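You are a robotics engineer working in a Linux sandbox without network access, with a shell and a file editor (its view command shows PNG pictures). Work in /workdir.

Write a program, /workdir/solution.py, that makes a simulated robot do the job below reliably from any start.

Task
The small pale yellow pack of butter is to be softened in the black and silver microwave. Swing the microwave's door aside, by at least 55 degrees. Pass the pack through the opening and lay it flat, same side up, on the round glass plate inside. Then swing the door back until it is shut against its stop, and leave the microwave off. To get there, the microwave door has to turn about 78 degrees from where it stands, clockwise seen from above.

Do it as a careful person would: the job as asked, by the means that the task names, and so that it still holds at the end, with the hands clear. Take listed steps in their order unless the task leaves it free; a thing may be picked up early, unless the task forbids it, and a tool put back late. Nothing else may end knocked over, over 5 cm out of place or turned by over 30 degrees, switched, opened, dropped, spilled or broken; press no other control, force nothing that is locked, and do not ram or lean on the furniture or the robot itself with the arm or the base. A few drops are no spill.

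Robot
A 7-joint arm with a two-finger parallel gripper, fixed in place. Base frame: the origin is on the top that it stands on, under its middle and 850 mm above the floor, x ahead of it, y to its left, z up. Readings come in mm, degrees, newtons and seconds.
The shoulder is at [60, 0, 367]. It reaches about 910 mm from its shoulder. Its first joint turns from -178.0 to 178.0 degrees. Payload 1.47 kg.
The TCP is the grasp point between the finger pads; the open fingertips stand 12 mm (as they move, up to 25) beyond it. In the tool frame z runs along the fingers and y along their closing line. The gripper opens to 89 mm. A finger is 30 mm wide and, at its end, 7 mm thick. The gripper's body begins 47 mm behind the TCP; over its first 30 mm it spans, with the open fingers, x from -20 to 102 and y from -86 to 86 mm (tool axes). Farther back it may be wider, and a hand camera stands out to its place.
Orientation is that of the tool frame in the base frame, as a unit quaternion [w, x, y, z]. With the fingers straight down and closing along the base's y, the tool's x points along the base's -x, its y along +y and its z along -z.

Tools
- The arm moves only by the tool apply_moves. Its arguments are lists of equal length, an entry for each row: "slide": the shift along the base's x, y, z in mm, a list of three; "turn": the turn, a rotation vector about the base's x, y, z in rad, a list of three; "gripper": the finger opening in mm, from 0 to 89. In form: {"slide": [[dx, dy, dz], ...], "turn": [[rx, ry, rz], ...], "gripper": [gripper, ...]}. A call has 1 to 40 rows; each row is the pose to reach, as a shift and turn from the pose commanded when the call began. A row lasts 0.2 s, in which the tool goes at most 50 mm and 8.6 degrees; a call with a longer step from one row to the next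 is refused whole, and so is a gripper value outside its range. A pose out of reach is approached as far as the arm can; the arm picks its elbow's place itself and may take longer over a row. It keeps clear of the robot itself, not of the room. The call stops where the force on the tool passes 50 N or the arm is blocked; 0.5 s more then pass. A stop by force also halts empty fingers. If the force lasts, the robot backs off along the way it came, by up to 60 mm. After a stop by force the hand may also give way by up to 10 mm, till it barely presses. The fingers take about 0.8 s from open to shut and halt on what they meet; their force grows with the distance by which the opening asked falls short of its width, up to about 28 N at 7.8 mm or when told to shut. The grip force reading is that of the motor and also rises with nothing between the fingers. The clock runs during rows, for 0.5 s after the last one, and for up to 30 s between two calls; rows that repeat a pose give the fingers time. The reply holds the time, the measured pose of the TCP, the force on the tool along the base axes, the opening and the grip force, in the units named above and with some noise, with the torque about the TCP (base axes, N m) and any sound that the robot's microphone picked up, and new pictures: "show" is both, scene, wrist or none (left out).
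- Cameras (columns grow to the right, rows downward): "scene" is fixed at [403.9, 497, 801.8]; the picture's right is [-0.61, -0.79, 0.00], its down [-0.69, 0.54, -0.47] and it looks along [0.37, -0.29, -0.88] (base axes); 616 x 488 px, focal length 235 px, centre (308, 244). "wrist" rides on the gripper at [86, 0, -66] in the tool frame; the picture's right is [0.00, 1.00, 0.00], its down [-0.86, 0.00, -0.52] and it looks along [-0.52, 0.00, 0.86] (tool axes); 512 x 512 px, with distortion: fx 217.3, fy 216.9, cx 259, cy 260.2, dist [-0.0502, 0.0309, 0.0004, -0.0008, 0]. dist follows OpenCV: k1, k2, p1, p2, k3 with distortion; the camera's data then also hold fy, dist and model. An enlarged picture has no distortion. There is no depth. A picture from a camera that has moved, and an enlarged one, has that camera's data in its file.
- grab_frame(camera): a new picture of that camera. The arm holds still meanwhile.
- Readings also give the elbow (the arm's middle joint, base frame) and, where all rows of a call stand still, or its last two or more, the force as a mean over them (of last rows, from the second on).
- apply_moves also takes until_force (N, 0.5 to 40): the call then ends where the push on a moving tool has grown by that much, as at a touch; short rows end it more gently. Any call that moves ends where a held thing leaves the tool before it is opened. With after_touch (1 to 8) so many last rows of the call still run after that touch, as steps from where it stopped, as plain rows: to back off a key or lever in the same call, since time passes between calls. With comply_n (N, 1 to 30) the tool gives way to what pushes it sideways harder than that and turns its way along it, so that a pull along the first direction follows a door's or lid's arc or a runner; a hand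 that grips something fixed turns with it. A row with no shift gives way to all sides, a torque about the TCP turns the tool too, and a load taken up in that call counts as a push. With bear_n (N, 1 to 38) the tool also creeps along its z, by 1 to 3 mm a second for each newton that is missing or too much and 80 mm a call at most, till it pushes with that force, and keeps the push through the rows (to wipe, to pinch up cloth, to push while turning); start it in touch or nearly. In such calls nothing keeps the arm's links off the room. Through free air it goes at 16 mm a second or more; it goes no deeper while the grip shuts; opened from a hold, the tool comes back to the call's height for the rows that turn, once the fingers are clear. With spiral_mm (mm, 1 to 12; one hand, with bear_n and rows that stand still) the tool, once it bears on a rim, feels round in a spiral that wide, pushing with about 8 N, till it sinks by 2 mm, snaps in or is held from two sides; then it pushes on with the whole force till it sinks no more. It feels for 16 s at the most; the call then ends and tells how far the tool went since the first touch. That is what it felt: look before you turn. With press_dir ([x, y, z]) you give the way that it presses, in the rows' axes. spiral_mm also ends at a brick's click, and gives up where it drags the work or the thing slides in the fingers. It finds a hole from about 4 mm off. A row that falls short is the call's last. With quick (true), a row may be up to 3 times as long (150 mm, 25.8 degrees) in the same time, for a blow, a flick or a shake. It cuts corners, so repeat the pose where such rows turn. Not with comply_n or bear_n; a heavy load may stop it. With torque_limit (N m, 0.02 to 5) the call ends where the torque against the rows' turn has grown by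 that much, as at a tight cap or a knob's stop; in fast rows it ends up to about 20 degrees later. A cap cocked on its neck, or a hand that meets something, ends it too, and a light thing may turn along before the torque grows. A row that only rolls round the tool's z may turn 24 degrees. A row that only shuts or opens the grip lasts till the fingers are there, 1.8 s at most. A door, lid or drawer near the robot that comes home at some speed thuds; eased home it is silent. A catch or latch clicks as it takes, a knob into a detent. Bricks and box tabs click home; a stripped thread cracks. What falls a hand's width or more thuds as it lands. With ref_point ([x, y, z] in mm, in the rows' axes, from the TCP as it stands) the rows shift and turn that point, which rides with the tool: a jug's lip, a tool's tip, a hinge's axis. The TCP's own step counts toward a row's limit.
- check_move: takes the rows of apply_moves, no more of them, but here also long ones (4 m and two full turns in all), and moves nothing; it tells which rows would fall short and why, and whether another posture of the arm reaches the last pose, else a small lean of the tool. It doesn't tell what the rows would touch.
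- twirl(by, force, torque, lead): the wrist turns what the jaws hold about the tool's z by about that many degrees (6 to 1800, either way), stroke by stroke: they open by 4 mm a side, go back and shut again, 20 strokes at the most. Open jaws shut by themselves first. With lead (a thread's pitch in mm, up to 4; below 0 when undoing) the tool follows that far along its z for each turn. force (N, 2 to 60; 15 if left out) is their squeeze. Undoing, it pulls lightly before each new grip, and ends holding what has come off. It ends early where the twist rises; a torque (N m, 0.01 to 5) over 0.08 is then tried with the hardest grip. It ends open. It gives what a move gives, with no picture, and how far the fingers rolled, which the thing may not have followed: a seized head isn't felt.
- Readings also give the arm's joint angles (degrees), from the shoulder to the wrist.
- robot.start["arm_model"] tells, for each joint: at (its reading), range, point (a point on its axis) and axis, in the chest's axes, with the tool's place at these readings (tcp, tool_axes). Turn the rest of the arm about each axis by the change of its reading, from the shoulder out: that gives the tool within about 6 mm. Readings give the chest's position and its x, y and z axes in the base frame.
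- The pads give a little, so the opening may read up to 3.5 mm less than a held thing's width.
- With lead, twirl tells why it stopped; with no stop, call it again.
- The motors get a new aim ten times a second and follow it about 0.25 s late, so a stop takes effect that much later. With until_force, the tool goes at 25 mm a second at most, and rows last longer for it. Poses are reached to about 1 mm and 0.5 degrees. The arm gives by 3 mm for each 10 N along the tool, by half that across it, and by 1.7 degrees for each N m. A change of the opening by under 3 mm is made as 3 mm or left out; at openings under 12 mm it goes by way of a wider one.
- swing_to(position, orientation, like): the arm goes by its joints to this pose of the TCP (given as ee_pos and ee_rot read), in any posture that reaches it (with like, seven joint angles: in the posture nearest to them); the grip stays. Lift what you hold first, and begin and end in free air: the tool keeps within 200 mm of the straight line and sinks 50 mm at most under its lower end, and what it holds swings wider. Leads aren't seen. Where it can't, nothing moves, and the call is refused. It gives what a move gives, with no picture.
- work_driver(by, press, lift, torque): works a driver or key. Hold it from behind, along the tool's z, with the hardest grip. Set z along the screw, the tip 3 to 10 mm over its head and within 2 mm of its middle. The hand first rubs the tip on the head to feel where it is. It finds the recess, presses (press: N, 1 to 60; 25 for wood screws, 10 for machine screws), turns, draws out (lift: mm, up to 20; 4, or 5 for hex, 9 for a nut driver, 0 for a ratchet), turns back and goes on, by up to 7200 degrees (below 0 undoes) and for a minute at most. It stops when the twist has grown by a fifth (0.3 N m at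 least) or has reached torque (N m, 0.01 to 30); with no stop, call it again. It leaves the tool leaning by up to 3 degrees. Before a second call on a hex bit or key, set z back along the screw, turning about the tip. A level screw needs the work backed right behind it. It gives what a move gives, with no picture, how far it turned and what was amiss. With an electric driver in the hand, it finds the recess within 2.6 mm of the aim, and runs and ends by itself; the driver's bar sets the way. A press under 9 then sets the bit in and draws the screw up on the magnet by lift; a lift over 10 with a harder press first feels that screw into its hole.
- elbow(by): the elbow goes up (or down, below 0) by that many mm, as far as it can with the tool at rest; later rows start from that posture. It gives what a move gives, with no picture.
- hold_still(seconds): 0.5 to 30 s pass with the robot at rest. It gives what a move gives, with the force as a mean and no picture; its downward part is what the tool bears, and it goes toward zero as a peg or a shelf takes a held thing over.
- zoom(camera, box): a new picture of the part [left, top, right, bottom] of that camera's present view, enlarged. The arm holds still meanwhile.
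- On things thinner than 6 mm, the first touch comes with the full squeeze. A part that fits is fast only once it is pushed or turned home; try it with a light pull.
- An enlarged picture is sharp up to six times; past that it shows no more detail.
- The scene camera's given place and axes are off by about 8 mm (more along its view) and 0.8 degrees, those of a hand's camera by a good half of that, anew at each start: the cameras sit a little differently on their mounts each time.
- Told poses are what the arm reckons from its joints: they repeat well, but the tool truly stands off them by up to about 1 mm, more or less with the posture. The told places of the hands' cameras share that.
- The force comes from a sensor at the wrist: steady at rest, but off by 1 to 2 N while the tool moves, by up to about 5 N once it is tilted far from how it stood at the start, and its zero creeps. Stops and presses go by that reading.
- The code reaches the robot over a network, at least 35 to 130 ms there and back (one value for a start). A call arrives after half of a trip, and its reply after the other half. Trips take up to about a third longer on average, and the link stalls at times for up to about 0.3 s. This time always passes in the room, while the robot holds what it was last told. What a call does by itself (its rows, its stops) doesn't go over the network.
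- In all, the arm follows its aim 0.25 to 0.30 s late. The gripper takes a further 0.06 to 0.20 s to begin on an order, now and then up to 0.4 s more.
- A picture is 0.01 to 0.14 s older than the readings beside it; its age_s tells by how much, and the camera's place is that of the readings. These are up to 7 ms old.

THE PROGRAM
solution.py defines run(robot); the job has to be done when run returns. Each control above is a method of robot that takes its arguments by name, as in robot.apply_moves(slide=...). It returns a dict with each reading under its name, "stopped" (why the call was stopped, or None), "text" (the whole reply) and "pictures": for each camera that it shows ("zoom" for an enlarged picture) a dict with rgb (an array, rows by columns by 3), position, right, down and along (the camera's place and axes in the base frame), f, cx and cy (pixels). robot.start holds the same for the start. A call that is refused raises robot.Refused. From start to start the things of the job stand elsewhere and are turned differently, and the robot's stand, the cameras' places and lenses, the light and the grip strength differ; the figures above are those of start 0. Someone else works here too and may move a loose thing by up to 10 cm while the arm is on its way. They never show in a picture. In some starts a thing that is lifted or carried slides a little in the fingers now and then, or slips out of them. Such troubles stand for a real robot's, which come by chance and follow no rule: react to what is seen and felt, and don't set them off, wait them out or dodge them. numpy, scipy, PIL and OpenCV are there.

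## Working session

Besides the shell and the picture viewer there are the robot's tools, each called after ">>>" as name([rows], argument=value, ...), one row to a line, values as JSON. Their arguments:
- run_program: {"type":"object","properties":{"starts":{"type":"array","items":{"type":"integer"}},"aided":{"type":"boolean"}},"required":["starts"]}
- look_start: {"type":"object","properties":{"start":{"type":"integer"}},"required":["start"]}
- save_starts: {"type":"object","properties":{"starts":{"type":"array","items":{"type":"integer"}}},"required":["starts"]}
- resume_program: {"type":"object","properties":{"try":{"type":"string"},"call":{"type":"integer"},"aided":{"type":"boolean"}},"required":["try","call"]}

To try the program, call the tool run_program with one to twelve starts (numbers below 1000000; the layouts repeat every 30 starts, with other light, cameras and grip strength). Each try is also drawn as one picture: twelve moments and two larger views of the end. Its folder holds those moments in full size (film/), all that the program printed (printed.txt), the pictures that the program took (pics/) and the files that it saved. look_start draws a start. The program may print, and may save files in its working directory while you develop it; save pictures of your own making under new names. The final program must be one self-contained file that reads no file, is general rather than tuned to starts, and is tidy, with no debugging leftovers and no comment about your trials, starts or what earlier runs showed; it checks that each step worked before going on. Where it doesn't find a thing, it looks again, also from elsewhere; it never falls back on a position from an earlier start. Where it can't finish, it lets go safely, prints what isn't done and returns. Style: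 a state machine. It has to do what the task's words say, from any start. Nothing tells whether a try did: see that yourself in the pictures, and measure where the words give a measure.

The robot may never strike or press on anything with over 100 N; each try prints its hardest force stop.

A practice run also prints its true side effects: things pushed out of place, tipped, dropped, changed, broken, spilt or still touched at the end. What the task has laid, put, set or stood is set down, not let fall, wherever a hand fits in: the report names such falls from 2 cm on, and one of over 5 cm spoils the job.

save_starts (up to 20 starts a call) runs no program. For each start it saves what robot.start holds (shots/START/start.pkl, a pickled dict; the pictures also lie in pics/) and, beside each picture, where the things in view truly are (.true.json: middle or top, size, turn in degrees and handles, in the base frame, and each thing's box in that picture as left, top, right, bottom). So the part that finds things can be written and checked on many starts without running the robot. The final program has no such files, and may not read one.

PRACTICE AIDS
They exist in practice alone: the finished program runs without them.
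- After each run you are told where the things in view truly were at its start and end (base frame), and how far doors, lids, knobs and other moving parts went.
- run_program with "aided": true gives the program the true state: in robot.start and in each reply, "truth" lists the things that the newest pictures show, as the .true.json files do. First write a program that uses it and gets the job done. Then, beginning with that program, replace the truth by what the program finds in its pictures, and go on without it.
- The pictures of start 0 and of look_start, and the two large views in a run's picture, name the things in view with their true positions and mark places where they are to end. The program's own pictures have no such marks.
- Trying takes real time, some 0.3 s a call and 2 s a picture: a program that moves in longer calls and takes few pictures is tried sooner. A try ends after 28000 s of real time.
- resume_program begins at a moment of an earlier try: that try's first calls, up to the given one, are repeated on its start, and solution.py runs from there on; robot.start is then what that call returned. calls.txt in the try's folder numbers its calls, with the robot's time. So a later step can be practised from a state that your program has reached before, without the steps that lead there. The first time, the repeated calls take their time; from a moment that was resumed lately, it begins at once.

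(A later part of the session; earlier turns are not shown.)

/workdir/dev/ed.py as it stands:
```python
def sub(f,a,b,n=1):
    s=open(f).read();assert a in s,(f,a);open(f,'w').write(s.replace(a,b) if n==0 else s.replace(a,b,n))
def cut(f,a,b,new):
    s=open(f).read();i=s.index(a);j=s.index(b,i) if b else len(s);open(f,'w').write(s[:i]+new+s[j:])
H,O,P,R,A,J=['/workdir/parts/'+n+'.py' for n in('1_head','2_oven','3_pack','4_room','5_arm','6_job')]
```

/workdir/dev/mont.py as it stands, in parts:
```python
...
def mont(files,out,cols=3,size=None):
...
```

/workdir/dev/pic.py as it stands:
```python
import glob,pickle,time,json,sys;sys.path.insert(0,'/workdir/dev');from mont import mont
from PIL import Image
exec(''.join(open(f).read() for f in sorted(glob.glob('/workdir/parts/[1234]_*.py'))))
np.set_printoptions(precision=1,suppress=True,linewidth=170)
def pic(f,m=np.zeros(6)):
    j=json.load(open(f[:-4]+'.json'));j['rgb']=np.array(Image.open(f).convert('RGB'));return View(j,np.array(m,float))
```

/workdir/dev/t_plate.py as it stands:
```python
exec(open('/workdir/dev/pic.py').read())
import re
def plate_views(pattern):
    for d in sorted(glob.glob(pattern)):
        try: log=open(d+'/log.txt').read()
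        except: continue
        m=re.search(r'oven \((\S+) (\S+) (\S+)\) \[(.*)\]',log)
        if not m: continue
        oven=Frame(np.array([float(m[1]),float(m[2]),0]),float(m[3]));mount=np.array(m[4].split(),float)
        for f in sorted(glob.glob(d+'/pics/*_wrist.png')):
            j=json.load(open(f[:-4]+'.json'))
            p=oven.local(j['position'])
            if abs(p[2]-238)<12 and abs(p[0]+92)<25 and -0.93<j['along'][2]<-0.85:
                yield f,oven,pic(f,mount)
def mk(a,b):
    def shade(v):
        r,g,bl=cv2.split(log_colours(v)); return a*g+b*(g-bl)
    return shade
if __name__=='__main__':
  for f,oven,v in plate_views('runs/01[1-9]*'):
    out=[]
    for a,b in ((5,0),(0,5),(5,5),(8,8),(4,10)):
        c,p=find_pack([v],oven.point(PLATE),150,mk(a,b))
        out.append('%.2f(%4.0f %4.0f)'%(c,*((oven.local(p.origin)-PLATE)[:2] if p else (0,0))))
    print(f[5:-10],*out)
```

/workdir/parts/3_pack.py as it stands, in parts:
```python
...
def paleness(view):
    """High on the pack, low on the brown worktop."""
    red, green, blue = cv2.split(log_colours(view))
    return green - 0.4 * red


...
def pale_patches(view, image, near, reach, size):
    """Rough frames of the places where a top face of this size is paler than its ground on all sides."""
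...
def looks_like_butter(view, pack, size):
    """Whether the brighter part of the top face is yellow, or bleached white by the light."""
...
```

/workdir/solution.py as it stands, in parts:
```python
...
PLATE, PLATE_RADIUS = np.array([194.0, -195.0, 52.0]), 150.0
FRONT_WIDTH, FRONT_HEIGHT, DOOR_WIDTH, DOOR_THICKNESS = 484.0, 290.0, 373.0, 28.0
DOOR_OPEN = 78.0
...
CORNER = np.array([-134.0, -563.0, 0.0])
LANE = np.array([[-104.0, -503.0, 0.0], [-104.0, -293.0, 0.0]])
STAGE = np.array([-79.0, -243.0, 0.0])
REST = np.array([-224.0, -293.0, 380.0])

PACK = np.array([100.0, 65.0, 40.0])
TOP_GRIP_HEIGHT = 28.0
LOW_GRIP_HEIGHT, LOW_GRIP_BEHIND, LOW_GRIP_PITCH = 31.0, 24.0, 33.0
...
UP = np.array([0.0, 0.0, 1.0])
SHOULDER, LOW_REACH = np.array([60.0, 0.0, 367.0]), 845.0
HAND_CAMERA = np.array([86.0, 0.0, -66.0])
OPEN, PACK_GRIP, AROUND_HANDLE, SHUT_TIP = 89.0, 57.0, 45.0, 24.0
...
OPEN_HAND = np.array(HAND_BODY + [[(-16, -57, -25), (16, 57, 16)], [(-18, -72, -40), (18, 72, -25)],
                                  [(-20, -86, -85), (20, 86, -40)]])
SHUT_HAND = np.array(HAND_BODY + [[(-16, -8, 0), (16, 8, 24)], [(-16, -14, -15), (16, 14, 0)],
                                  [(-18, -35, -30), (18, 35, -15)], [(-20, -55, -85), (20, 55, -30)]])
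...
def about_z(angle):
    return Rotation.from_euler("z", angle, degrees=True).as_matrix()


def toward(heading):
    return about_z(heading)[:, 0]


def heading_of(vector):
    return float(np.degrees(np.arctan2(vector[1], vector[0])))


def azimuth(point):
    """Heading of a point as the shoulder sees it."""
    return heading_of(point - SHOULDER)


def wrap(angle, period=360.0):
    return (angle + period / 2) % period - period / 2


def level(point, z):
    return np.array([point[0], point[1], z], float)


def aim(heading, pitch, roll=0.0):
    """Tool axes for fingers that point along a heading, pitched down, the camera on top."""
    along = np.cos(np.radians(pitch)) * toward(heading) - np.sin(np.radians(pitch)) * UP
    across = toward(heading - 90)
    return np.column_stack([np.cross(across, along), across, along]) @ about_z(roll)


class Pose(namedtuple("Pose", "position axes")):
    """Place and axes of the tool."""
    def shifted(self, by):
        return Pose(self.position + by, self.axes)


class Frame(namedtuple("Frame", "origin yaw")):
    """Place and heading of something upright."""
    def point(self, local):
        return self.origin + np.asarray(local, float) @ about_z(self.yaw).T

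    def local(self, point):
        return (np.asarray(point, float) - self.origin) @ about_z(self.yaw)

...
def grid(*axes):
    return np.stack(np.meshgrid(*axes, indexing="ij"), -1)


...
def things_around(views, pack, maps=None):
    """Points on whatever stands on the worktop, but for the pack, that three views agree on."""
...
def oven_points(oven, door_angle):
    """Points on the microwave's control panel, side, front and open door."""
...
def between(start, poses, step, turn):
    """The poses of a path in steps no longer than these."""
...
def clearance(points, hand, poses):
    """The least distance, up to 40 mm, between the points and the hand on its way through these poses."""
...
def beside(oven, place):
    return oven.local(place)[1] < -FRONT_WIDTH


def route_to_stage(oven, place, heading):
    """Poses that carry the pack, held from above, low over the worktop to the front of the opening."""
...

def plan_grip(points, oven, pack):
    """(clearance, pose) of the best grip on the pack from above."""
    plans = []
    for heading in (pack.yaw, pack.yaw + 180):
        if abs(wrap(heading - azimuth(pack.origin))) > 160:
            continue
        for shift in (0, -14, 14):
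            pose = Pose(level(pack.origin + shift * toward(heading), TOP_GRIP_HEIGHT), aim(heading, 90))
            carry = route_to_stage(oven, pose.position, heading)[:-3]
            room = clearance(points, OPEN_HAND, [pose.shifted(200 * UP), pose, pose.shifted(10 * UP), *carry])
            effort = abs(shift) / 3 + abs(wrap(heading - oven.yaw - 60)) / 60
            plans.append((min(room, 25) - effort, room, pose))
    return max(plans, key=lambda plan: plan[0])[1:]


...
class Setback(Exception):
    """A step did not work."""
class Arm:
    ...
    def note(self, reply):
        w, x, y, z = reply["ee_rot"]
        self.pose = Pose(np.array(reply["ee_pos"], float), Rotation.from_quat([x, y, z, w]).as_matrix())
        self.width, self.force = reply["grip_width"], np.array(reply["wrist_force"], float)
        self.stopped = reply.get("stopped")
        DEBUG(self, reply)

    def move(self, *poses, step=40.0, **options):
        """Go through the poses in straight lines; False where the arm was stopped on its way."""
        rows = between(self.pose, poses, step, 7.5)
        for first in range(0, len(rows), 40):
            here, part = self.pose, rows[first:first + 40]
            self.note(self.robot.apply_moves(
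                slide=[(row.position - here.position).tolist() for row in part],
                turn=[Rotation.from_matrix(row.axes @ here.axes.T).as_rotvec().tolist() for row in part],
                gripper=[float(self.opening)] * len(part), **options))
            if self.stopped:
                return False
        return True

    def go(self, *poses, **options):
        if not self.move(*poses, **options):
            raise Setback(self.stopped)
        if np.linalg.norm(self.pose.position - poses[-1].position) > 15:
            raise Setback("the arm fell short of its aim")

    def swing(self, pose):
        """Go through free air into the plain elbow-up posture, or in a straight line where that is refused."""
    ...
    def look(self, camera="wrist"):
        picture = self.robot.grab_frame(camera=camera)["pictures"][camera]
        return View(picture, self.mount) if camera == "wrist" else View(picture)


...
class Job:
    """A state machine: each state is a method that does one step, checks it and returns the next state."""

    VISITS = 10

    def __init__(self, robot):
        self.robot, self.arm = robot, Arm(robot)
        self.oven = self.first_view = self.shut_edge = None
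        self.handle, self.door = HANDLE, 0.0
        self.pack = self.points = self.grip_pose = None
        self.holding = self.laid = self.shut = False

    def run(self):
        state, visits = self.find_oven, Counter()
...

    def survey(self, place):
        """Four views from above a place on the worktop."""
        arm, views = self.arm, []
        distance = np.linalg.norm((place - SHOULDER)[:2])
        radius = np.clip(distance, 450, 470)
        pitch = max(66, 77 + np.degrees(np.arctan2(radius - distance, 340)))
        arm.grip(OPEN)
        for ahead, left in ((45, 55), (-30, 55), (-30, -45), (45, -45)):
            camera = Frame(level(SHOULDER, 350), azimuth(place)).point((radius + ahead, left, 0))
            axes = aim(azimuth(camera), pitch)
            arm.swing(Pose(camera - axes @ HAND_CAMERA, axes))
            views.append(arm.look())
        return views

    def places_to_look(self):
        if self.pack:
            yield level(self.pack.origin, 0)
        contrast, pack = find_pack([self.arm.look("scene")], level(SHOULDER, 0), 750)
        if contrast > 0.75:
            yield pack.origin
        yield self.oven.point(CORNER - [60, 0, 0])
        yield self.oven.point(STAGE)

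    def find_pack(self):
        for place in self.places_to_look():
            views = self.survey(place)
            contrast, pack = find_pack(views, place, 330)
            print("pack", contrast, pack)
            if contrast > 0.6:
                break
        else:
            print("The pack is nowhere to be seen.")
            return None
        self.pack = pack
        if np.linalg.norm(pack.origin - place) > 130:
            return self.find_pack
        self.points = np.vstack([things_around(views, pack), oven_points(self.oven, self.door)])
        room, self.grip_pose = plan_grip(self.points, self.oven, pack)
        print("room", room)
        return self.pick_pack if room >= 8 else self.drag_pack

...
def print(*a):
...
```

View /workdir/view/m.png

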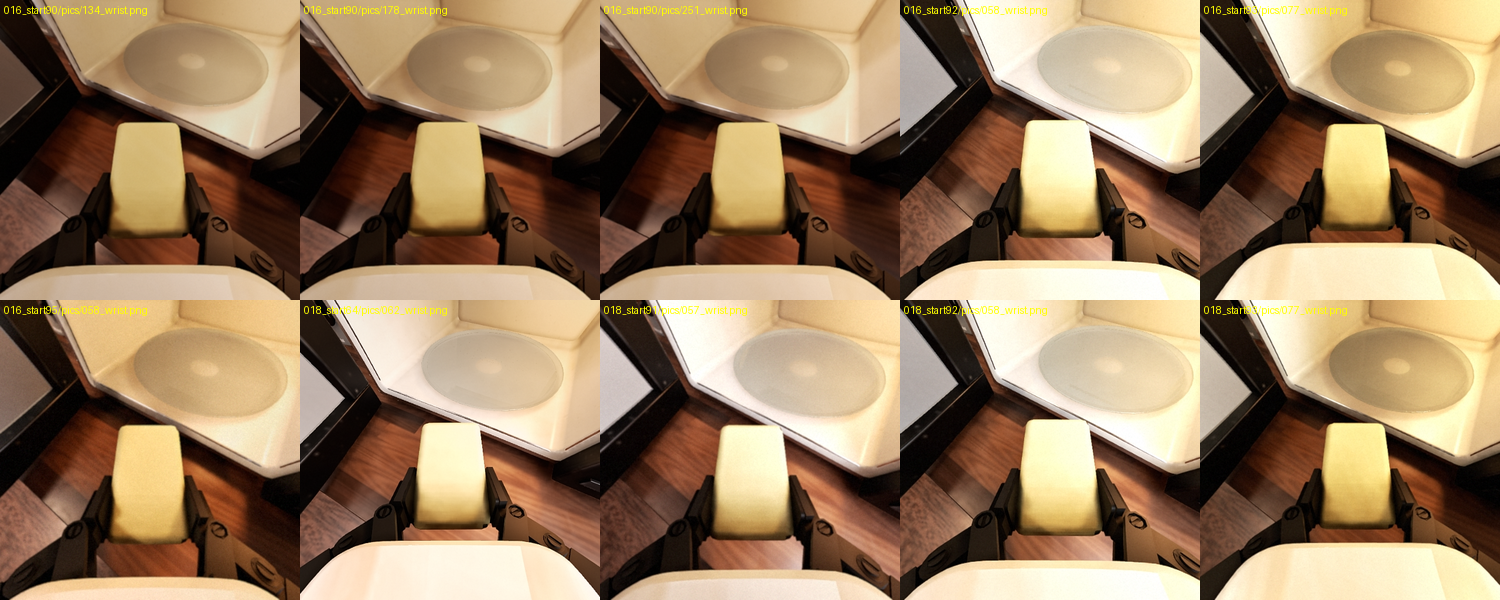

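```bash
cd /workdir && python3 - <<'E'
exec(open('dev/ed.py').read())
sub(H,'''STAGE = np.array([-79.0, -243.0, 0.0])
''','''STAGE = np.array([-79.0, -243.0, 0.0])
SILL = np.array([-15.0, -205.0, 20.0])
''')
# planning
cut(R,'def plan_grip(',None,'''def among(pose, poses):
    return any(np.linalg.norm(pose.position - other.position) < 50 and np.trace(pose.axes.T @ other.axes) > 2.85
               for other in poses)


def plan_grip(points, blocked, oven, pack):
    """(clearance, pose) of the best grip on the pack from above."""
    plans = []
    for heading in (pack.yaw, pack.yaw + 180):
        if abs(wrap(heading - azimuth(pack.origin))) > 160:
            continue
        for shift in (0, -14, 14):
            pose = Pose(level(pack.origin + shift * toward(heading), TOP_GRIP_HEIGHT), aim(heading, 90))
            path = [pose.shifted(200 * UP), pose, pose.shifted(10 * UP)]
            path += route_to_stage(oven, pose.position, heading)[:-3]
            room = 0 if among(pose, blocked) else clearance(points, OPEN_HAND, path)
            effort = abs(shift) / 3 + abs(wrap(heading - oven.yaw - 60)) / 60
            plans.append((min(room, 25) - effort, room, pose))
    return max(plans, key=lambda plan: plan[0])[1:]


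def drag_entry(pose):
    return pose.shifted(8 * UP - 60 * pose.axes[:, 2])


def plan_drag(points, blocked, pack, pull):
    """The best pose of the shut fingers with their tip on the pack's top and the wrist leading the way out."""
    points = points[np.linalg.norm(points - pack.origin, axis=1) < 400]
    spots = grid([-30, -15, 0, 15, 30], [-18, -9, 0, 9, 18], [PACK[2]]).reshape(-1, 3)
    plans = []
    for swivel, lean in grid([-60, -30, 0, 30, 60], [-48, -30, 30, 48]).reshape(-1, 2):
        axes = aim(azimuth(pack.origin) + swivel, 90) @ Rotation.from_euler("x", lean, degrees=True).as_matrix()
        if axes[:, 2] @ pull > 0:
            continue
        for spot in spots:
            pose = Pose(pack.point(spot) - SHUT_TIP * axes[:, 2], axes)
            room = -100 if among(pose, blocked) else clearance(points, SHUT_HAND, [pose])
            plans.append((min(room, 15) - np.hypot(spot[0] / 5, spot[1] / 3) - abs(swivel) / 30, pose))

    def merit_with_path(plan):
        merit, pose = plan
        path = [drag_entry(pose).shifted(150 * UP), drag_entry(pose), pose.shifted(8 * UP), pose, pose.shifted(pull)]
        print_room.append(clearance(points, SHUT_HAND, path))
        return merit + min(clearance(points, SHUT_HAND, path), 15)

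    return max(sorted(plans, key=lambda plan: -plan[0])[:25], key=merit_with_path)[1]
'''.replace('        print_room.append(clearance(points, SHUT_HAND, path))\n',''))
sub(A,'''    def move(self''','''    def lies_low(self):
        """Whether the hand is tilted to reach in, not down."""
        return self.pose.axes[2, 0] > 0.6

    def move(self''')
sub(J,'VISITS = 10','VISITS = 12')
sub(J,'''        self.pack = self.points = self.grip_pose = None
        self.holding = self.laid = self.shut = False
''','''        self.pack = self.points = self.grip_pose = None
        self.blocked = []
        self.holding = self.felt_plate = self.pushed = self.laid = self.shut = False
''')
cut(J,'    def survey(self',None,'''    def survey(self, place):
        """Four views from above a place on the worktop, taken no farther than 220 mm beside the oven."""
        arm, views = self.arm, []
        x, y, _ = self.oven.local(place)
        place = self.oven.point((x, max(y, -FRONT_WIDTH - 220), 0))
        distance = np.linalg.norm((place - SHOULDER)[:2])
        radius = np.clip(distance, 450, 470)
        pitch = max(66, 77 + np.degrees(np.arctan2(radius - distance, 340)))
        arm.grip(OPEN)
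        for ahead, left in ((45, 55), (-30, 55), (-30, -45), (45, -45)):
            camera = Frame(level(SHOULDER, 350), azimuth(place)).point((radius + ahead, left, 0))
            axes = aim(azimuth(camera), pitch)
            arm.swing(Pose(camera - axes @ HAND_CAMERA, axes))
            views.append(arm.look())
        return views

    def places_to_look(self):
        if self.pack:
            yield level(self.pack.origin, 0)
        contrast, pack = find_pack([self.arm.look("scene")], level(SHOULDER, 0), 750)
        if contrast > 0.75:
            yield pack.origin
        yield self.oven.point(CORNER - [60, 0, 0])
        yield self.oven.point(STAGE)

    def find_pack(self):
        for place in self.places_to_look():
            views = self.survey(place)
            contrast, pack = find_pack(views, place, 330)
            print("pack", contrast, pack)
            if contrast > 0.6:
                break
        else:
            print("The pack is nowhere to be seen.")
            return None
        self.pack = pack
        if np.linalg.norm(pack.origin - place) > 130:
            return self.find_pack
        if self.staged():
            return self.regrip_pack
        self.points = np.vstack([things_around(views, pack), oven_points(self.oven, self.door)])
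        room, self.grip_pose = plan_grip(self.points, self.blocked, self.oven, pack)
        print("room", room)
        return self.pick_pack if room >= 8 else self.drag_pack

    def sight_pack(self):
        """Look at the pack again from where the hand is; False if it isn't there."""
        was = self.pack
        contrast, pack = find_pack([self.arm.look()], was.origin, 130)
        print("sight", contrast, pack)
        if contrast > 0.5:
            self.pack = Frame(pack.origin, was.yaw + wrap(pack.yaw - was.yaw, 180))
        return contrast > 0.5

    def approach(self, goal, *poses):
        """Feel the way through the poses, and remember a goal whose way is blocked."""
        self.blocked.append(goal)
        self.arm.go(*poses, until_force=6)
        self.blocked.pop()

    def drag_pack(self):
        """Draw the pack into the open with a fingertip, where the open hand has no room."""
        arm = self.arm
        goal = CORNER if beside(self.oven, self.pack.origin) else STAGE - [12, 8, 0]
        pull = self.oven.point(goal) - self.pack.origin
        pull *= min(1, 150 / np.linalg.norm(pull))
        pose = plan_drag(self.points, self.blocked, self.pack, pull)
        print("drag", pull, pose.axes[:, 2])
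        entry = drag_entry(pose)
        arm.opening = 0
        arm.go(Pose(level(entry.position, 290), entry.axes), entry.shifted(60 * UP))
        self.approach(pose, entry, pose.shifted(8 * UP))
        if not arm.move(pose.shifted(-8 * UP), step=2, until_force=4):
            arm.move(arm.pose.shifted(pull), step=6, bear_n=7, press_dir=[0, 0, -1])
            self.pack = Frame(self.pack.origin + pull, self.pack.yaw)
        self.withdraw()
        return self.find_pack

    def take_pack(self):
        self.arm.grip(PACK_GRIP)
        if abs(self.arm.width - PACK[1] + 1.5) > 4:
            raise Setback("the pack is not in the fingers")
        self.holding = True

    def carry(self, *poses, **options):
        """Move with the pack, and keep track of where it is or where it was lost."""
        arm, start = self.arm, self.arm.pose
        held = (self.pack.origin - start.position) @ start.axes
        try:
            arm.go(*poses, **options)
        finally:
            turn = heading_of(arm.pose.axes[:, 1]) - heading_of(start.axes[:, 1])
            self.pack = Frame(arm.pose.position + arm.pose.axes @ held, self.pack.yaw + turn)
        if arm.width < PACK_GRIP + 2:
            raise Setback("the pack has slipped out")

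    def set_down(self, depth):
        """Lower the pack till it rests, and let go; False if nothing was felt under it."""
        arm = self.arm
        rests = not arm.move(arm.pose.shifted(-depth * UP), step=2, until_force=4) and arm.width > PACK_GRIP + 2
        arm.grip(OPEN)
        self.holding, self.pack = False, Frame(level(self.pack.origin, 0), self.pack.yaw)
        return rests

    def pick_pack(self):
        arm, pose, was = self.arm, self.grip_pose, self.pack
        arm.swing(Pose(level(pose.position, 300), pose.axes))
        arm.go(pose.shifted(130 * UP))
        self.approach(pose, pose.shifted(55 * UP))
        seen, turn = self.sight_pack(), self.pack.yaw - was.yaw
        if not seen or np.linalg.norm(self.pack.origin - was.origin) > 10 or abs(turn) > 8:
            self.withdraw()
            return self.find_pack
        pose = Pose(self.pack.point(was.local(pose.position)), about_z(turn) @ pose.axes)
        self.approach(pose, pose.shifted(35 * UP), pose)
        self.take_pack()
        return self.stage_pack

    def stage_pack(self):
        """Set the pack down before the opening, pointing at the plate, where it can be taken from behind."""
        arm = self.arm
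        offset = (self.pack.origin - arm.pose.position) @ arm.pose.axes[:, 0]
        *route, last = route_to_stage(self.oven, arm.pose.position, heading_of(arm.pose.axes[:, 0]))
        self.carry(arm.pose.shifted(10 * UP), *route, last.shifted(-offset * last.axes[:, 0]), step=25)
        self.set_down(18)
        return self.regrip_pack

    def staged(self):
        """Whether the pack lies before the opening and points into it."""
        x, y, _ = self.oven.local(self.pack.origin)
        skew = wrap(self.pack.yaw - azimuth(self.pack.origin), 180)
        return -105 < x < -15 and -270 < y < -170 and -22 < skew < 10

    def low_grip(self, behind=LOW_GRIP_BEHIND, height=LOW_GRIP_HEIGHT):
        heading = azimuth(self.pack.origin)
        pack = Frame(self.pack.origin, heading + wrap(self.pack.yaw - heading, 180))
        return Pose(pack.point((-behind, 0, height)), aim(pack.yaw, LOW_GRIP_PITCH))

    def regrip_pack(self):
        arm, heading = self.arm, azimuth(self.pack.origin)
        back = 50 * UP - 40 * toward(heading)
        ready = self.low_grip().shifted(back)
        clear = Pose(level(arm.pose.position, max(arm.pose.position[2], 85)), arm.pose.axes)
        tilting = [] if arm.lies_low() else [Pose(ready.position, aim(heading, 60))]
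        arm.go(clear, *tilting, ready)
        if not (self.sight_pack() and self.staged()):
            self.withdraw()
            return self.find_pack
        arm.go(self.low_grip().shifted(0.6 * back), self.low_grip(), until_force=6)
        self.take_pack()
        return self.lay_pack

    def reaching_in(self, x, y, z):
        """The hand goes in a little askew, which keeps the wrist off the edge of the control panel."""
        return Pose(self.oven.point((x, y, z)), aim(azimuth(self.oven.point(PLATE)) - 5.5, LOW_GRIP_PITCH))

    def lay_pack(self):
        arm, middle = self.arm, self.oven.point(PLATE + [-5, 10, 0])
        distance = min(np.linalg.norm((middle - SHOULDER)[:2]) - LOW_GRIP_BEHIND, LOW_REACH)
        x, y, _ = self.oven.local(SHOULDER + distance * toward(azimuth(middle)))
        z = PLATE[2] + LOW_GRIP_HEIGHT + 15
        self.carry(Pose(level(arm.pose.position, z), arm.pose.axes), self.reaching_in(-60, y, z), step=20)
        self.carry(self.reaching_in(0, y, z), step=10, until_force=8)
        self.carry(self.reaching_in(x, y, z), step=20)
        self.felt_plate, self.pushed = self.set_down(22), False
        return self.check_pack

    def check_pack(self):
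        """See where the pack has come to lie: on the plate, short of it, against the sill or outside."""
        self.back_out()
        views, oven = [self.arm.look()], self.oven
        outside = find_pack(views, oven.point(level(SILL, 0) - [55, 15, 0]), 150)
        leaning = find_pack(views, oven.point(SILL), 90)
        inside = find_pack(views, oven.point(PLATE), 130, brightness, PACK - [5, 5, 1])
        print("outside %.2f leaning %.2f inside %.2f" % (outside[0], leaning[0], inside[0]), inside.pack and (oven.local(inside.pack.origin) - PLATE), self.felt_plate)
        seen, felt, self.felt_plate = inside.contrast > 0.55, self.felt_plate, False
        if seen:
            self.pack = inside.pack
        elif outside.contrast > max(0.6, leaning.contrast):
            self.pack = outside.pack
            if self.staged():
                return self.regrip_pack
        elif leaning.contrast > 0.5:
            self.pack = leaning.pack
            return self.free_pack
        depth = oven.local(self.pack.origin)[0]
        self.laid = (seen or felt) and depth > PLATE[0] - 70
        if not self.laid and depth > SILL[0] + 30 and (seen or not self.pushed):
            return self.push_pack
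        self.withdraw()
        return self.close_door if self.laid else self.find_pack

    def free_pack(self):
        """Draw a pack that leans on the sill back to the stage, and level it on the way."""
        arm, grip, stage = self.arm, self.low_grip(4, 29), self.oven.point(STAGE)
        back = -toward(heading_of(grip.axes[:, 2]))
        arm.go(grip.shifted(60 * UP + 60 * back))
        arm.go(grip.shifted(10 * UP + 30 * back), grip, until_force=6)
        self.take_pack()
        levelled = Pose(level(stage, 42), aim(azimuth(stage), LOW_GRIP_PITCH + 30))
        self.carry(grip.shifted(6 * UP + 35 * back), levelled, step=15)
        self.set_down(22)
        return self.regrip_pack

    def push_pack(self):
        """Slide a pack that lies short of the plate's middle further in."""
        arm = self.arm
        y, z = self.oven.local(self.pack.origin)[1] - 22, PLATE[2] + LOW_GRIP_HEIGHT
        arm.opening, self.pushed = 35, True
        arm.go(self.reaching_in(-70, y, z))
        arm.go(self.reaching_in(PLATE[0] - 90, y, z), step=10, until_force=12)
        return self.check_pack

    # ---- getting clear

    def rest(self):
        place = self.oven.point(REST)
        self.arm.go(Pose(place, aim(azimuth(place), 80)))

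    def back_out(self):
        """Take the hand out of the oven, to where it sees the plate."""
        arm = self.arm
        x, y, _ = self.oven.local(arm.pose.position)
        path = [Pose(self.oven.point((-84, y - 20, 130)), arm.pose.axes)]
        if x > -30:
            path.insert(0, arm.pose.shifted(10 * UP - 60 * toward(heading_of(arm.pose.axes[:, 2]))))
        arm.go(*path)

    def withdraw(self):
        """Take the empty hand up and away from whatever it is near."""
        arm = self.arm
        if arm.lies_low():
            if self.oven.local(arm.pose.position)[0] > -80:
                self.back_out()
            place = self.oven.point(level(REST + [50, 0, 0], 200))
            arm.go(Pose(place, aim(azimuth(place), 50)))
            self.rest()
        elif arm.pose.position[2] < 310:
            away = arm.pose.shifted(8 * UP - 50 * arm.pose.axes[:, 2] * (arm.pose.position[2] < 150))
            arm.go(away, Pose(level(away.position, 320), away.axes))

    def let_go(self):
        """Open the fingers; a pack that they still hold is first set down, clear of the sill."""
        arm = self.arm
        if self.holding and arm.width > PACK_GRIP + 2:
            x, y, z = self.oven.local(arm.pose.position)
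            if arm.lies_low() and -90 < x < 70:
                self.carry(Pose(self.oven.point((-90, y, z)), arm.pose.axes), step=20)
            self.set_down(z - 20)
        elif arm.opening == PACK_GRIP:
            arm.grip(OPEN)
        elif arm.pose.position[2] > 200:
            arm.grip(AROUND_HANDLE)
        self.holding = False

    def recover(self):
        self.let_go()
        if self.oven is None:
            return self.find_oven
        if self.arm.lies_low() and self.pack and not self.laid:
            return self.check_pack
        self.withdraw()
        if self.laid:
            return self.close_door
        return self.find_pack if self.door > DOOR_OPEN - 5 else self.open_door

    def give_up(self):
        try:
            self.let_go()
            if self.oven:
                self.withdraw()
        except (Setback, self.robot.Refused) as setback:
            print(f"The hand could not get clear: {setback}")
        if not self.laid:
            print("Not done: the pack is not on the plate.")
        if self.laid or self.door > 0.5:
            print("Not done: the door is not shut.")


def run(robot):
    Job(robot).run()
''')
E
cat > dev/drop.py <<'E'


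DROPS = {437: 645, 453: 720, 298: 670, 56: 690}
STATE = {}
_carry = Job.carry
_find = Job.find_pack


def carry(self, *poses, **options):
    if STATE.get("dropped") or not (poses[-1].position[2] > 90 and self.oven.local(poses[-1].position)[0] > -20):
        return _carry(self, *poses, **options)
    x = STATE["dropped"] = STATE["x"]
    arm = self.arm
    far = Pose(poses[-1].position + 120 * toward(self.oven.yaw), poses[-1].axes)
    rows = between(arm.pose, [far], 10, 7.5)
    k = next(i for i, r in enumerate(rows) if self.oven.local(r.position)[0] + 654 + 22 >= x)
    rows = rows[:k + 3]
    here = arm.pose
    arm.note(self.robot.apply_moves(slide=[(r.position - here.position).tolist() for r in rows],
        turn=[Rotation.from_matrix(r.axes @ here.axes.T).as_rotvec().tolist() for r in rows],
        gripper=[57.0 if i < k else 75.0 for i in range(len(rows))]))
    print("forced drop", x, self.oven.local(rows[k].position) + [654 + 22, 593, 0])
    self.pack = Frame(self.pack.origin + arm.pose.position - here.position, self.pack.yaw)
    self.holding = False
    raise Setback("forced")


def find(self):
    state = _find(self)
    STATE.setdefault("x", DROPS[min(DROPS, key=lambda k: abs(k - self.pack.origin[0]))])
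    return state


Job.carry, Job.find_pack = carry, find
E
cat parts/*.py dev/drop.py > solution.py; python3 -c "import solution"
```

```text
(no output)
```

>>> run_program(starts=[91,92,93,64])

```text
start 91: the program ran to its end; ended at 160 s after 98 calls; force stops 0; side effects: butter pack doesn't lie flat; butter pack was let fall 4 cm into its place; picture: runs/019_start91/film.png
truly, at the start (base frame, mm): microwave door middle [668.0, 406.0, 151.0], turned to 0.0 degrees (shut 0.0, open 100.0); butter pack middle [436.0, 70.0, 20.0], turned -119.0 degrees; microwave plate top [848.0, 398.0, 52.0], turned -90.0 degrees; microwave time dial middle [643.0, 162.0, 157.0], turned to -0.0 degrees (shut 0.0, open 330.0)
truly, at the end (base frame, mm): microwave door middle [474.0, 540.0, 151.0], turned to 77.9 degrees (shut 0.0, open 100.0); butter pack middle [659.0, 399.0, 46.0], turned -180.0 degrees; microwave plate top [848.0, 398.0, 52.0], turned -90.0 degrees; microwave time dial middle [643.0, 162.0, 157.0], turned to -0.0 degrees (shut 0.0, open 330.0); microwave stop button middle [652.0, 184.0, 49.0], slid to -0.0 (shut 0.0, open 2.0); microwave start button middle [652.0, 140.0, 49.0], slid to -0.0 (shut 0.0, open 2.0)
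truly, parts that move: microwave door turns from 0 (shut) to 100 (open) degrees: 0 at the start, 0 to 77.9 on the way, 77.9 at the end; microwave time dial turns from 0 (shut) to 330 (open) degrees: -0 at the start, -0 to -0 on the way, -0 at the end; microwave stop button slides from 0 (shut) to 2 (open) mm: -0 at the start, -0 to -0 on the way, -0 at the end; microwave start button slides from 0 (shut) to 2 (open) mm: -0 at the start, -0 to -0 on the way, -0 at the end; microwave turntable turns from 0 (shut) to 90 (open) degrees: 0 at the start, -0.2 to 0.1 on the way, -0.2 at the end; odds unit top drawer slides from 0 (shut) to 410 (open) mm: 0 at the start, 0 to 0 on the way, 0 at the end; rice cooker heat dial turns from 210 (shut) to 0 (open) degrees: 210 at the start, 210 to 210 on the way, 210 at the end; sandwich press plate turns from 0 (shut) to 100 (open) degrees: -0 at the start, -0 to -0 on the way, -0 at the end
nside 0.37 [ 44.  -91.8   0. ] False
free_pack: stopped in row 2: the force on the tool changed by as much as was asked; the commanded pose now lies on the row's line, as far along as the tool got
outside 0.46 leaning 0.61 inside 0.36 [49.1 59.9  0. ] False
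free_pack: stopped in row 2: the force on the tool changed by as much as was asked; the commanded pose now lies on the row's line, as far along as the tool got
outside 0.44 leaning 0.59 inside 0.38 [-198.7   -6.9    0. ] False
free_pack: stopped in row 2: the force on the tool changed by as much as was asked; the commanded pose now lies on the row's line, as far along as the tool got
outside 0.35 leaning 0.59 inside 0.41 [-182.6   -2.6    0. ] False
free_pack: stopped in row 2: the force on the tool changed by as much as was asked; the commanded pose now lies on the row's line, as far along as the tool got
outside 0.42 leaning 0.55 inside 0.36 [ 45.3 -88.    0. ] False
free_pack: stopped in row 2: the force on the tool changed by as much as was asked; the commanded pose now lies on the row's line, as far along as the tool got
outside 0.44 leaning 0.57 inside 0.35 [ 45.1 -91.9   0. ] False
free_pack: stopped in row 2: the force on the tool changed by as much as was asked; the commanded pose now lies on the row's line, as far along as the tool got
outside 0.43 leaning 0.56 inside 0.36 [48.6 61.8  0. ] False
free_pack: stopped in row 2: the force on the tool changed by as much as was asked; the commanded pose now lies on the row's line, as far along as the tool got
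outside 0.43 leaning 0.58 inside 0.35 [50. 63.  0.] False
free_pack: stopped in row 2: the force on the tool changed by as much as was asked; the commanded pose now lies on the row's line, as far along as the tool got
outside 0.42 leaning 0.55 inside 0.37 [49.1 65.3  0. ] False
free_pack: stopped in row 2: the force on the tool changed by as much as was asked; the commanded pose now lies on the row's line, as far along as the tool got
outside 0.42 leaning 0.57 inside 0.36 [46.6 63.6  0. ] False
free_pack: stopped in row 2: the force on the tool changed by as much as was asked; the commanded pose now lies on the row's line, as far along as the tool got
outside 0.41 leaning 0.53 inside 0.42 [-175.     1.7    0. ] False
free_pack: stopped in row 2: the force on the tool changed by as much as was asked; the commanded pose now lies on the row's line, as far along as the tool got
Not done: the pack is not on the plate.
Not done: the door is not shut.

start 92: the program ran to its end; ended at 139 s after 66 calls; force stops 0; side effects: none; picture: runs/019_start92/film.png
truly, at the start (base frame, mm): microwave door middle [668.0, 406.0, 151.0], turned to 0.0 degrees (shut 0.0, open 100.0); butter pack middle [453.0, 12.0, 20.0], turned -165.0 degrees; sandwich press plate middle [320.0, -233.0, 93.0], turned to -0.0 degrees (shut 0.0, open 100.0); microwave time dial middle [643.0, 162.0, 157.0], turned to -0.0 degrees (shut 0.0, open 330.0); sandwich press middle [320.0, -256.0, 34.0], turned -180.0 degrees; rice cooker heat dial middle [737.0, -137.0, 52.0], turned to 210.0 degrees (shut 210.0, open 0.0); rice cooker lid middle [829.0, -229.0, 215.0], turned -135.0 degrees
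truly, at the end (base frame, mm): microwave door middle [668.0, 406.0, 151.0], turned to 0.0 degrees (shut 0.0, open 100.0); butter pack middle [820.0, 427.0, 72.0], turned -156.0 degrees; microwave time dial middle [643.0, 162.0, 157.0], turned to -0.0 degrees (shut 0.0, open 330.0); microwave stop button middle [652.0, 184.0, 49.0], slid to -0.0 (shut 0.0, open 2.0); microwave start button middle [652.0, 140.0, 49.0], slid to -0.0 (shut 0.0, open 2.0)
truly, parts that move: microwave door turns from 0 (shut) to 100 (open) degrees: 0 at the start, 0 to 77.8 on the way, 0 at the end; sandwich press plate turns from 0 (shut) to 100 (open) degrees: -0 at the start, -0 to -0 on the way, -0 at the end; microwave time dial turns from 0 (shut) to 330 (open) degrees: -0 at the start, -0 to -0 on the way, -0 at the end; rice cooker heat dial turns from 210 (shut) to 0 (open) degrees: 210 at the start, 210 to 210 on the way, 210 at the end; microwave stop button slides from 0 (shut) to 2 (open) mm: -0 at the start, -0 to -0 on the way, -0 at the end; microwave start button slides from 0 (shut) to 2 (open) mm: -0 at the start, -0 to -0 on the way, -0 at the end; microwave turntable turns from 0 (shut) to 90 (open) degrees: 0 at the start, -4.3 to 1 on the way, -4.3 at the end; odds unit top drawer slides from 0 (shut) to 410 (open) mm: 0 at the start, 0 to 0 on the way, 0 at the end
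oven (654 592 -0) [-4.2  3.   2.8 -0.1 -0.3 -0.3]
pack 0.86 (453 12 15)
room 18.00
forced drop 720 [720.  390.7  98. ]
lay_pack: forced
outside 0.21 leaning 0.26 inside 0.87 [-137.1   -4.6    0. ] False
outside 0.00 leaning 0.20 inside 0.83 [-26.5  26.6   0. ] False
gap 0.00 2.00

start 93: the program ran to its end; ended at 190 s after 93 calls; force stops 0; side effects: none; picture: runs/019_start93/film.png
truly, at the start (base frame, mm): microwave door middle [760.0, -185.0, 151.0], turned to 0.0 degrees (shut 0.0, open 100.0); butter pack middle [298.0, -459.0, 20.0], turned 48.0 degrees; sandwich press plate middle [62.0, -391.0, 93.0], turned to -0.0 degrees (shut 0.0, open 100.0); sandwich press middle [45.0, -407.0, 34.0], turned 135.0 degrees; sage pot middle [-120.0, -247.0, 98.0], turned 135.0 degrees; sandwich press plug middle [28.0, -707.0, 170.0], turned 135.0 degrees; microwave time dial middle [569.0, -340.0, 157.0], turned to -0.0 degrees (shut 0.0, open 330.0); sandwich press cord middle [18.0, -630.0, 32.0]; rice cooker heat dial middle [424.0, -618.0, 52.0], turned to 210.0 degrees (shut 210.0, open 0.0)
truly, at the end (base frame, mm): microwave door middle [760.0, -185.0, 151.0], turned to 0.0 degrees (shut 0.0, open 100.0); microwave time dial middle [569.0, -340.0, 157.0], turned to -0.0 degrees (shut 0.0, open 330.0); microwave stop button middle [591.0, -331.0, 49.0], slid to -0.0 (shut 0.0, open 2.0); microwave start button middle [559.0, -362.0, 49.0], slid to -0.0 (shut 0.0, open 2.0)
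truly, parts that move: microwave door turns from 0 (shut) to 100 (open) degrees: 0 at the start, 0 to 78.3 on the way, 0 at the end; sandwich press plate turns from 0 (shut) to 100 (open) degrees: -0 at the start, -0 to -0 on the way, -0 at the end; microwave time dial turns from 0 (shut) to 330 (open) degrees: -0 at the start, -0 to -0 on the way, -0 at the end; rice cooker heat dial turns from 210 (shut) to 0 (open) degrees: 210 at the start, 210 to 210 on the way, 210 at the end; microwave stop button slides from 0 (shut) to 2 (open) mm: -0 at the start, -0 to -0 on the way, -0 at the end; microwave start button slides from 0 (shut) to 2 (open) mm: -0 at the start, -0 to -0 on the way, -0 at the end; microwave turntable turns from 0 (shut) to 90 (open) degrees: 0 at the start, 0 to 0.1 on the way, 0.1 at the end; sandwich press switch turns from -7 (shut) to 7 (open) degrees: -7 at the start, -7 to -7 on the way, -7 at the end
oven (883 -43 -45) [-2.4  1.2 -6.9 -0.1 -0.2 -0.2]
pack 0.97 (298 -458 48)
room 3.90
drag [ 91.5 113.1   0. ] [-0.4 -0.6 -0.7]
pack 0.97 (374 -367 48)
room 18.00
forced drop 670 [676.4 392.3  97.9]
lay_pack: forced
outside 0.61 leaning 0.76 inside 0.38 [  25.9 -110.3    0. ] False
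outside 0.25 leaning 0.24 inside 0.79 [-13.8   2.3   0. ] True
gap 0.50 2.00

start 64: the program ran to its end; ended at 161 s after 94 calls; force stops 0; side effects: none; picture: runs/019_start64/film.png
truly, at the start (base frame, mm): microwave door middle [406.0, -668.0, 151.0], turned to 0.0 degrees (shut 0.0, open 100.0); butter pack middle [57.0, -286.0, 20.0], turned 33.0 degrees; microwave time dial middle [162.0, -643.0, 157.0], turned to -0.0 degrees (shut 0.0, open 330.0); microwave start button middle [140.0, -652.0, 49.0], slid to -0.0 (shut 0.0, open 2.0); sandwich press plate middle [-233.0, -320.0, 93.0], turned to -0.0 degrees (shut 0.0, open 100.0); microwave stop button middle [184.0, -652.0, 49.0], slid to -0.0 (shut 0.0, open 2.0); sandwich press switch middle [-119.0, -210.0, 28.0], turned to -7.0 degrees (shut -7.0, open 7.0); rice cooker heat dial middle [-137.0, -737.0, 52.0], turned to 210.0 degrees (shut 210.0, open 0.0); sandwich press middle [-256.0, -320.0, 34.0], turned 90.0 degrees
truly, at the end (base frame, mm): microwave door middle [540.0, -474.0, 151.0], turned to 77.9 degrees (shut 0.0, open 100.0)
truly, parts that move: microwave door turns from 0 (shut) to 100 (open) degrees: 0 at the start, 0 to 77.9 on the way, 77.9 at the end; microwave time dial turns from 0 (shut) to 330 (open) degrees: -0 at the start, -0 to -0 on the way, -0 at the end; microwave start button slides from 0 (shut) to 2 (open) mm: -0 at the start, -0 to -0 on the way, -0 at the end; sandwich press plate turns from 0 (shut) to 100 (open) degrees: -0 at the start, -0 to -0 on the way, -0 at the end; microwave stop button slides from 0 (shut) to 2 (open) mm: -0 at the start, -0 to -0 on the way, -0 at the end; sandwich press switch turns from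 -7 (shut) to 7 (open) degrees: -7 at the start, -7 to -7 on the way, -7 at the end; rice cooker heat dial turns from 210 (shut) to 0 (open) degrees: 210 at the start, 210 to 210 on the way, 210 at the end; microwave turntable turns from 0 (shut) to 90 (open) degrees: 0 at the start, 0 to 0.2 on the way, 0.2 at the end
oven (594 -653 -90) [ 1.8  3.1 -7.   0.1 -0.3 -0.1]
pack 0.82 (57 -287 32)
room 18.00
forced drop 690 [696.2 382.3  97.5]
lay_pack: forced
outside 0.64 leaning 0.66 inside 0.35 [ 43.3 -91.9   0. ] False
outside 0.24 leaning 0.21 inside 0.84 [-44.9  -9.9   0. ] True
close_door: the arm fell short of its aim
close_door: the arm fell short of its aim
close_door: the arm fell short of its aim
close_door: the arm fell short of its aim
close_door: the arm fell short of its aim
close_door: the arm fell short of its aim
close_door: the arm fell short of its aim
close_door: the arm fell short of its aim
close_door: the arm fell short of its aim
close_door: the arm fell short of its aim
close_door: the arm fell short of its aim
close_door: the arm fell short of its aim
Not done: the door is not shut.
```

```bash
cd /workdir && grep -A22 "forced drop" runs/019_start91/log.txt | cut -c1-130; echo; grep -A48 "forced drop" runs/019_start64/log.txt | cut -c1-130; echo;  grep -A16 "forced drop" runs/019_start93/log.txt | cut -c1-130
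```

```text
forced drop 645 [653.6 390.5  97.3]
lay_pack: forced
== recover
    88.0 [650.7 390.1  98.1] F [ 0.1  0.1 -0.2] g 88.80 0.00 [ 39  61   3  98  29 -39 -14]  
== check_pack
    89.3 [569.9 369.6 130. ] F [0.1 0.2 0.2] g 88.80 0.00 [ 41  49   7 119  31 -49 -12]  
outside 0.51 leaning 0.21 inside 0.37 [46.5 61.9  0. ] False
== push_pack
    91.7 [584.3 375.9  83. ] F [ 0.   0.2 -0.3] g 34.80 0.00 [ 41  58   6 111  29 -49 -11]  
    94.5 [627.4 375.9  84.8] F [-2.6 -1.3  2.4] g 34.80 0.10 [ 39  60   4 104  27 -44 -12]  stopped in row 6: the force on the too
push_pack: stopped in row 6: the force on the tool changed by as much as was asked; the commanded pose now lies on the row's line,
== recover
== check_pack
    95.8 [569.9 355.5 127.5] F [ 0.1  0.  -0.3] g 34.80 0.00 [ 39  48   6 121  29 -49 -11]  
outside 0.41 leaning 0.60 inside 0.37 [ 44.  -91.8   0. ] False
== free_pack
    97.8 [587.8 381.  109.6] F [ 0.  -0.2  0. ] g 34.80 0.10 [ 48  56   3 107  45 -46 -16]  
    100.4 [607.1 385.6  75.6] F [-1.  -0.7  0.8] g 34.80 0.00 [ 48  63   2  99  45 -45 -16]  stopped in row 2: the force on the to
free_pack: stopped in row 2: the force on the tool changed by as much as was asked; the commanded pose now lies on the row's line,
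== recover
== check_pack
    101.4 [569.7 364.7 129.9] F [ 0.  -0.2 -0.2] g 34.80 0.00 [ 47  50   4 115  45 -48 -15]  
outside 0.46 leaning 0.61 inside 0.36 [49.1 59.9  0. ] False

forced drop 690 [696.2 382.3  97.5]
lay_pack: forced
== recover
    96.0 [ 384.4 -693.6   98.4] F [-0.5  0.3  0. ] g 88.80 0.10 [-69  70  20  79  36 -34 -41]  
== check_pack
    97.6 [ 363.  -570.   129.7] F [-0.4  0.2 -0.1] g 88.80 0.20 [-78  56  31 114  31 -54 -35]  
outside 0.64 leaning 0.66 inside 0.35 [ 43.3 -91.9   0. ] False
== free_pack
    99.6 [ 383.4 -570.5  108.9] F [-0.4  0.3  0.2] g 88.80 0.10 [-65  64  28  96  53 -59 -39]  
    103.9 [ 384.9 -630.5   49.7] F [-0.3  0.4  0.2] g 88.80 0.00 [-62  78  23  73  54 -50 -45]  
    106.2 [ 384.9 -630.4   50. ] F [-1.   0.9  2.6] g 62.40 16.40 [-62  78  23  74  54 -50 -45]  
    108.8 [ 350.5 -575.6   41.9] F [ 0.   0.2 -2.4] g 62.40 16.30 [-46  53 -12  99  67   5 -54]  
    110.5 [ 350.7 -576.2   36. ] F [-0.4  0.  -2.2] g 62.40 17.00 [-48  54 -10  98  68   4 -56]  stopped in row 5: the force on th
    111.9 [ 350.7 -575.4   36. ] F [-0.3  0.2  0.2] g 88.80 0.10 [-47  54 -11  98  68   4 -55]  
== regrip_pack
    114.6 [ 315.4 -508.9   81.1] F [-0.4  0.3  0. ] g 88.80 0.10 [ -16   49  -43  125  172   40 -141]  
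sight 0.86 (350 -573 117)
    118.3 [ 339.9 -552.    30.7] F [-0.4  0.5  0.1] g 88.80 0.10 [ -22   61  -38  110  175   37 -138]  
    120.0 [ 339.2 -552.1   31.2] F [-0.9 -0.1  0.6] g 62.40 19.20 [ -23   61  -38  110  174   37 -138]  
== lay_pack
    122.2 [ 384.5 -593.2   97.3] F [-0.6  0.6 -2.5] g 62.40 18.20 [ -16   65  -47   94  175   14 -124]  
    125.3 [ 382.3 -653.7   98.5] F [-0.6  0.7 -2.3] g 62.40 18.50 [ -23   73  -48   80  161   11 -108]  
    127.5 [ 383.7 -781.    97.5] F [-0.8  0.2 -2.3] g 62.40 18.90 [-52  90 -28  39  72  -1 -36]  
    130.3 [ 384.1 -780.6   83. ] F [-0.4  0.6 -1.5] g 62.40 17.90 [-52  94 -31  35  69  -1 -31]  stopped in row 11: the force on t
    131.5 [ 384.  -780.7   83.2] F [-0.5  0.4  0. ] g 88.80 0.10 [-52  94 -31  35  69  -1 -31]  
== check_pack
    134.7 [ 363.  -569.6  128.9] F [-0.7  0.7  0. ] g 88.80 0.10 [-97  75  60 110  30 -66 -65]  
outside 0.24 leaning 0.21 inside 0.84 [-44.9  -9.9   0. ] True
    137.7 [ 300.9 -480.2  200.2] F [-0.4  0.5 -0.1] g 88.80 0.00 [-119   49   76  132   65  -48  -84]  
    139.3 [ 299.6 -429.7  380.9] F [ 0.   0.2 -0.1] g 88.80 0.10 [-102   50   87   78  124  -88 -143]  
== close_door
    141.9 [ 449.7 -358.5  345. ] F [-0.1  0.2 -0.2] g 44.40 0.10 [-43  54  26  37 144 -95 -85]  
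close_door: the arm fell short of its aim
== recover
    142.7 [ 449.3 -359.1  345.4] F [-0.1  0.  -0.1] g 44.40 0.00 [-43  55  26  37 144 -95 -85]  
== close_door
    143.5 [ 451.2 -358.2  344.7] F [0.  0.2 0.1] g 44.40 0.00 [-39  56  15  33 152 -95 -88]  
close_door: the arm fell short of its aim
== recover
    144.4 [ 451.3 -358.2  344.9] F [-0.2  0.3  0.1] g 44.40 0.10 [-39  56  16  33 152 -95 -88]  
== close_door
    145.3 [ 453.5 -356.3  344.5] F [-0.2 -0.2  0.1] g 44.40 0.10 [-35  57   0  30 164 -95 -91]  
close_door: the arm fell short of its aim
== recover
    146.2 [ 453.5 -356.3  344.4] F [-0.3 -0.1  0. ] g 44.40 0.10 [-35  57   0  30 164 -95 -91]  
== close_door
    147.0 [ 454.8 -354.6  342.9] F [-0.2  0.1 -0.2] g 44.40 0.10 [-34  56   0  32 164 -94 -90]  
close_door: the arm fell short of its aim
== recover

forced drop 670 [676.4 392.3  97.9]
lay_pack: forced
== recover
    121.7 [ 755.4 -197.9   97.7] F [ 0.6 -0.8  0.2] g 88.90 0.10 [-18  64  14  93  31 -39 -28]  
== check_pack
    123.1 [ 667.5 -138.7  130.2] F [ 0.7 -0.7  0.1] g 88.90 0.00 [-21  51  22 120  32 -54 -24]  
outside 0.61 leaning 0.76 inside 0.38 [  25.9 -110.3    0. ] False
== free_pack
    125.3 [ 690.  -137.2  109. ] F [ 0.1 -1.6  1.2] g 88.90 0.00 [ -8  62  18  96  62 -56 -34]  
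    129.5 [ 731.3 -178.8   49.3] F [ 0.3 -1.1  1.1] g 88.90 0.10 [ -7  76  14  75  62 -49 -39]  
    131.5 [ 731.3 -178.    49.5] F [-0.3 -1.1  1. ] g 62.40 21.40 [ -7  76  14  75  62 -49 -39]  
    134.0 [ 654.8 -158.9   40.8] F [ 0.5 -0.3 -2.7] g 62.40 20.20 [-10  49   2 107  58  -5 -52]  
    136.2 [ 655.6 -158.9   31.5] F [ 0.8  0.  -1.8] g 62.40 21.10 [-11  50   4 106  57  -6 -53]  stopped in row 8: the force on th
    137.4 [ 655.4 -159.    31.5] F [ 0.6 -0.2 -0.2] g 88.90 0.00 [-11  50   4 106  57  -6 -53]  
== regrip_pack
    139.8 [ 582.7 -139.8   80.9] F [ 0.5 -0.1 -0.4] g 88.90 0.00 [-53  66  40 135   6 -67 -43]  
sight 0.91 (652 -160 165)
```

```bash
cd /workdir && cat > /tmp/o.py <<'E'
exec(open('/workdir/dev/t_plate.py').read().split("if __name__")[0])
F=[]
for f,oven,v in plate_views('runs/01[89]*'):
    if '019_start91' in f and int(f.split('/')[-1][:3])>75: continue
    F.append(f)
    near=oven.point(SILL);im=paleness(v)
    P=pale_patches(v,im,near,90,PACK)
    print(f[5:-10],[((oven.local(p.origin)+[654,593,0])[:2].round().tolist(),int(p.yaw),bool(looks_like_butter(v,p,PACK))) for p in P[:3]], '%.2f'%find_pack([v],near,90)[0],'%.2f'%find_pack([v],near,150)[0])
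mont([f for f in F if '019' in f][:8],'view/m.png',4,384)
E
python3 /tmp/o.py
```

```text
018_start64/pics/066 [([621.0, 370.0], 135, True), ([661.0, 374.0], 75, True), ([625.0, 390.0], 30, True)] 0.58 0.58
018_start91/pics/061 [([629.0, 386.0], 60, True), ([525.0, 342.0], 105, True), ([585.0, 466.0], 30, False)] 0.73 0.73
018_start92/pics/062 [([625.0, 382.0], 60, True), ([529.0, 334.0], 105, True), ([585.0, 466.0], 30, False)] 0.70 0.70
018_start93/pics/080 [([636.0, 388.0], 135, True), ([577.0, 476.0], 120, False), ([710.0, 292.0], 45, True)] 0.79 0.79
019_start64/pics/066 [([613.0, 358.0], 165, True), ([665.0, 378.0], 60, True), ([593.0, 470.0], 75, False)] 0.66 0.66
019_start64/pics/088 [([705.0, 290.0], 15, True), ([537.0, 322.0], 105, True), ([717.0, 318.0], 150, True)] 0.21 0.21
019_start91/pics/062 [([621.0, 374.0], 75, True), ([529.0, 334.0], 105, True), ([597.0, 466.0], 30, False)] 0.27 0.27
019_start91/pics/067 [([629.0, 386.0], 60, True), ([569.0, 458.0], 45, False), ([529.0, 342.0], 30, False)] 0.60 0.60
019_start91/pics/072 [([629.0, 386.0], 60, True), ([597.0, 282.0], 15, False), ([577.0, 466.0], 45, False)] 0.61 0.61
019_start92/pics/062 [([529.0, 334.0], 105, True), ([609.0, 366.0], 75, False), ([701.0, 286.0], 105, True)] 0.26 0.24
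019_start92/pics/067 [([577.0, 442.0], 0, False), ([529.0, 334.0], 15, False), ([609.0, 382.0], 75, False)] 0.20 0.20
019_start93/pics/080 [([645.0, 391.0], 135, True), ([619.0, 377.0], 15, True), ([619.0, 405.0], 75, True)] 0.76 0.76
019_start93/pics/101 [([588.0, 470.0], 105, False), ([599.0, 402.0], 75, False), ([707.0, 295.0], 45, True)] 0.23 0.23
```

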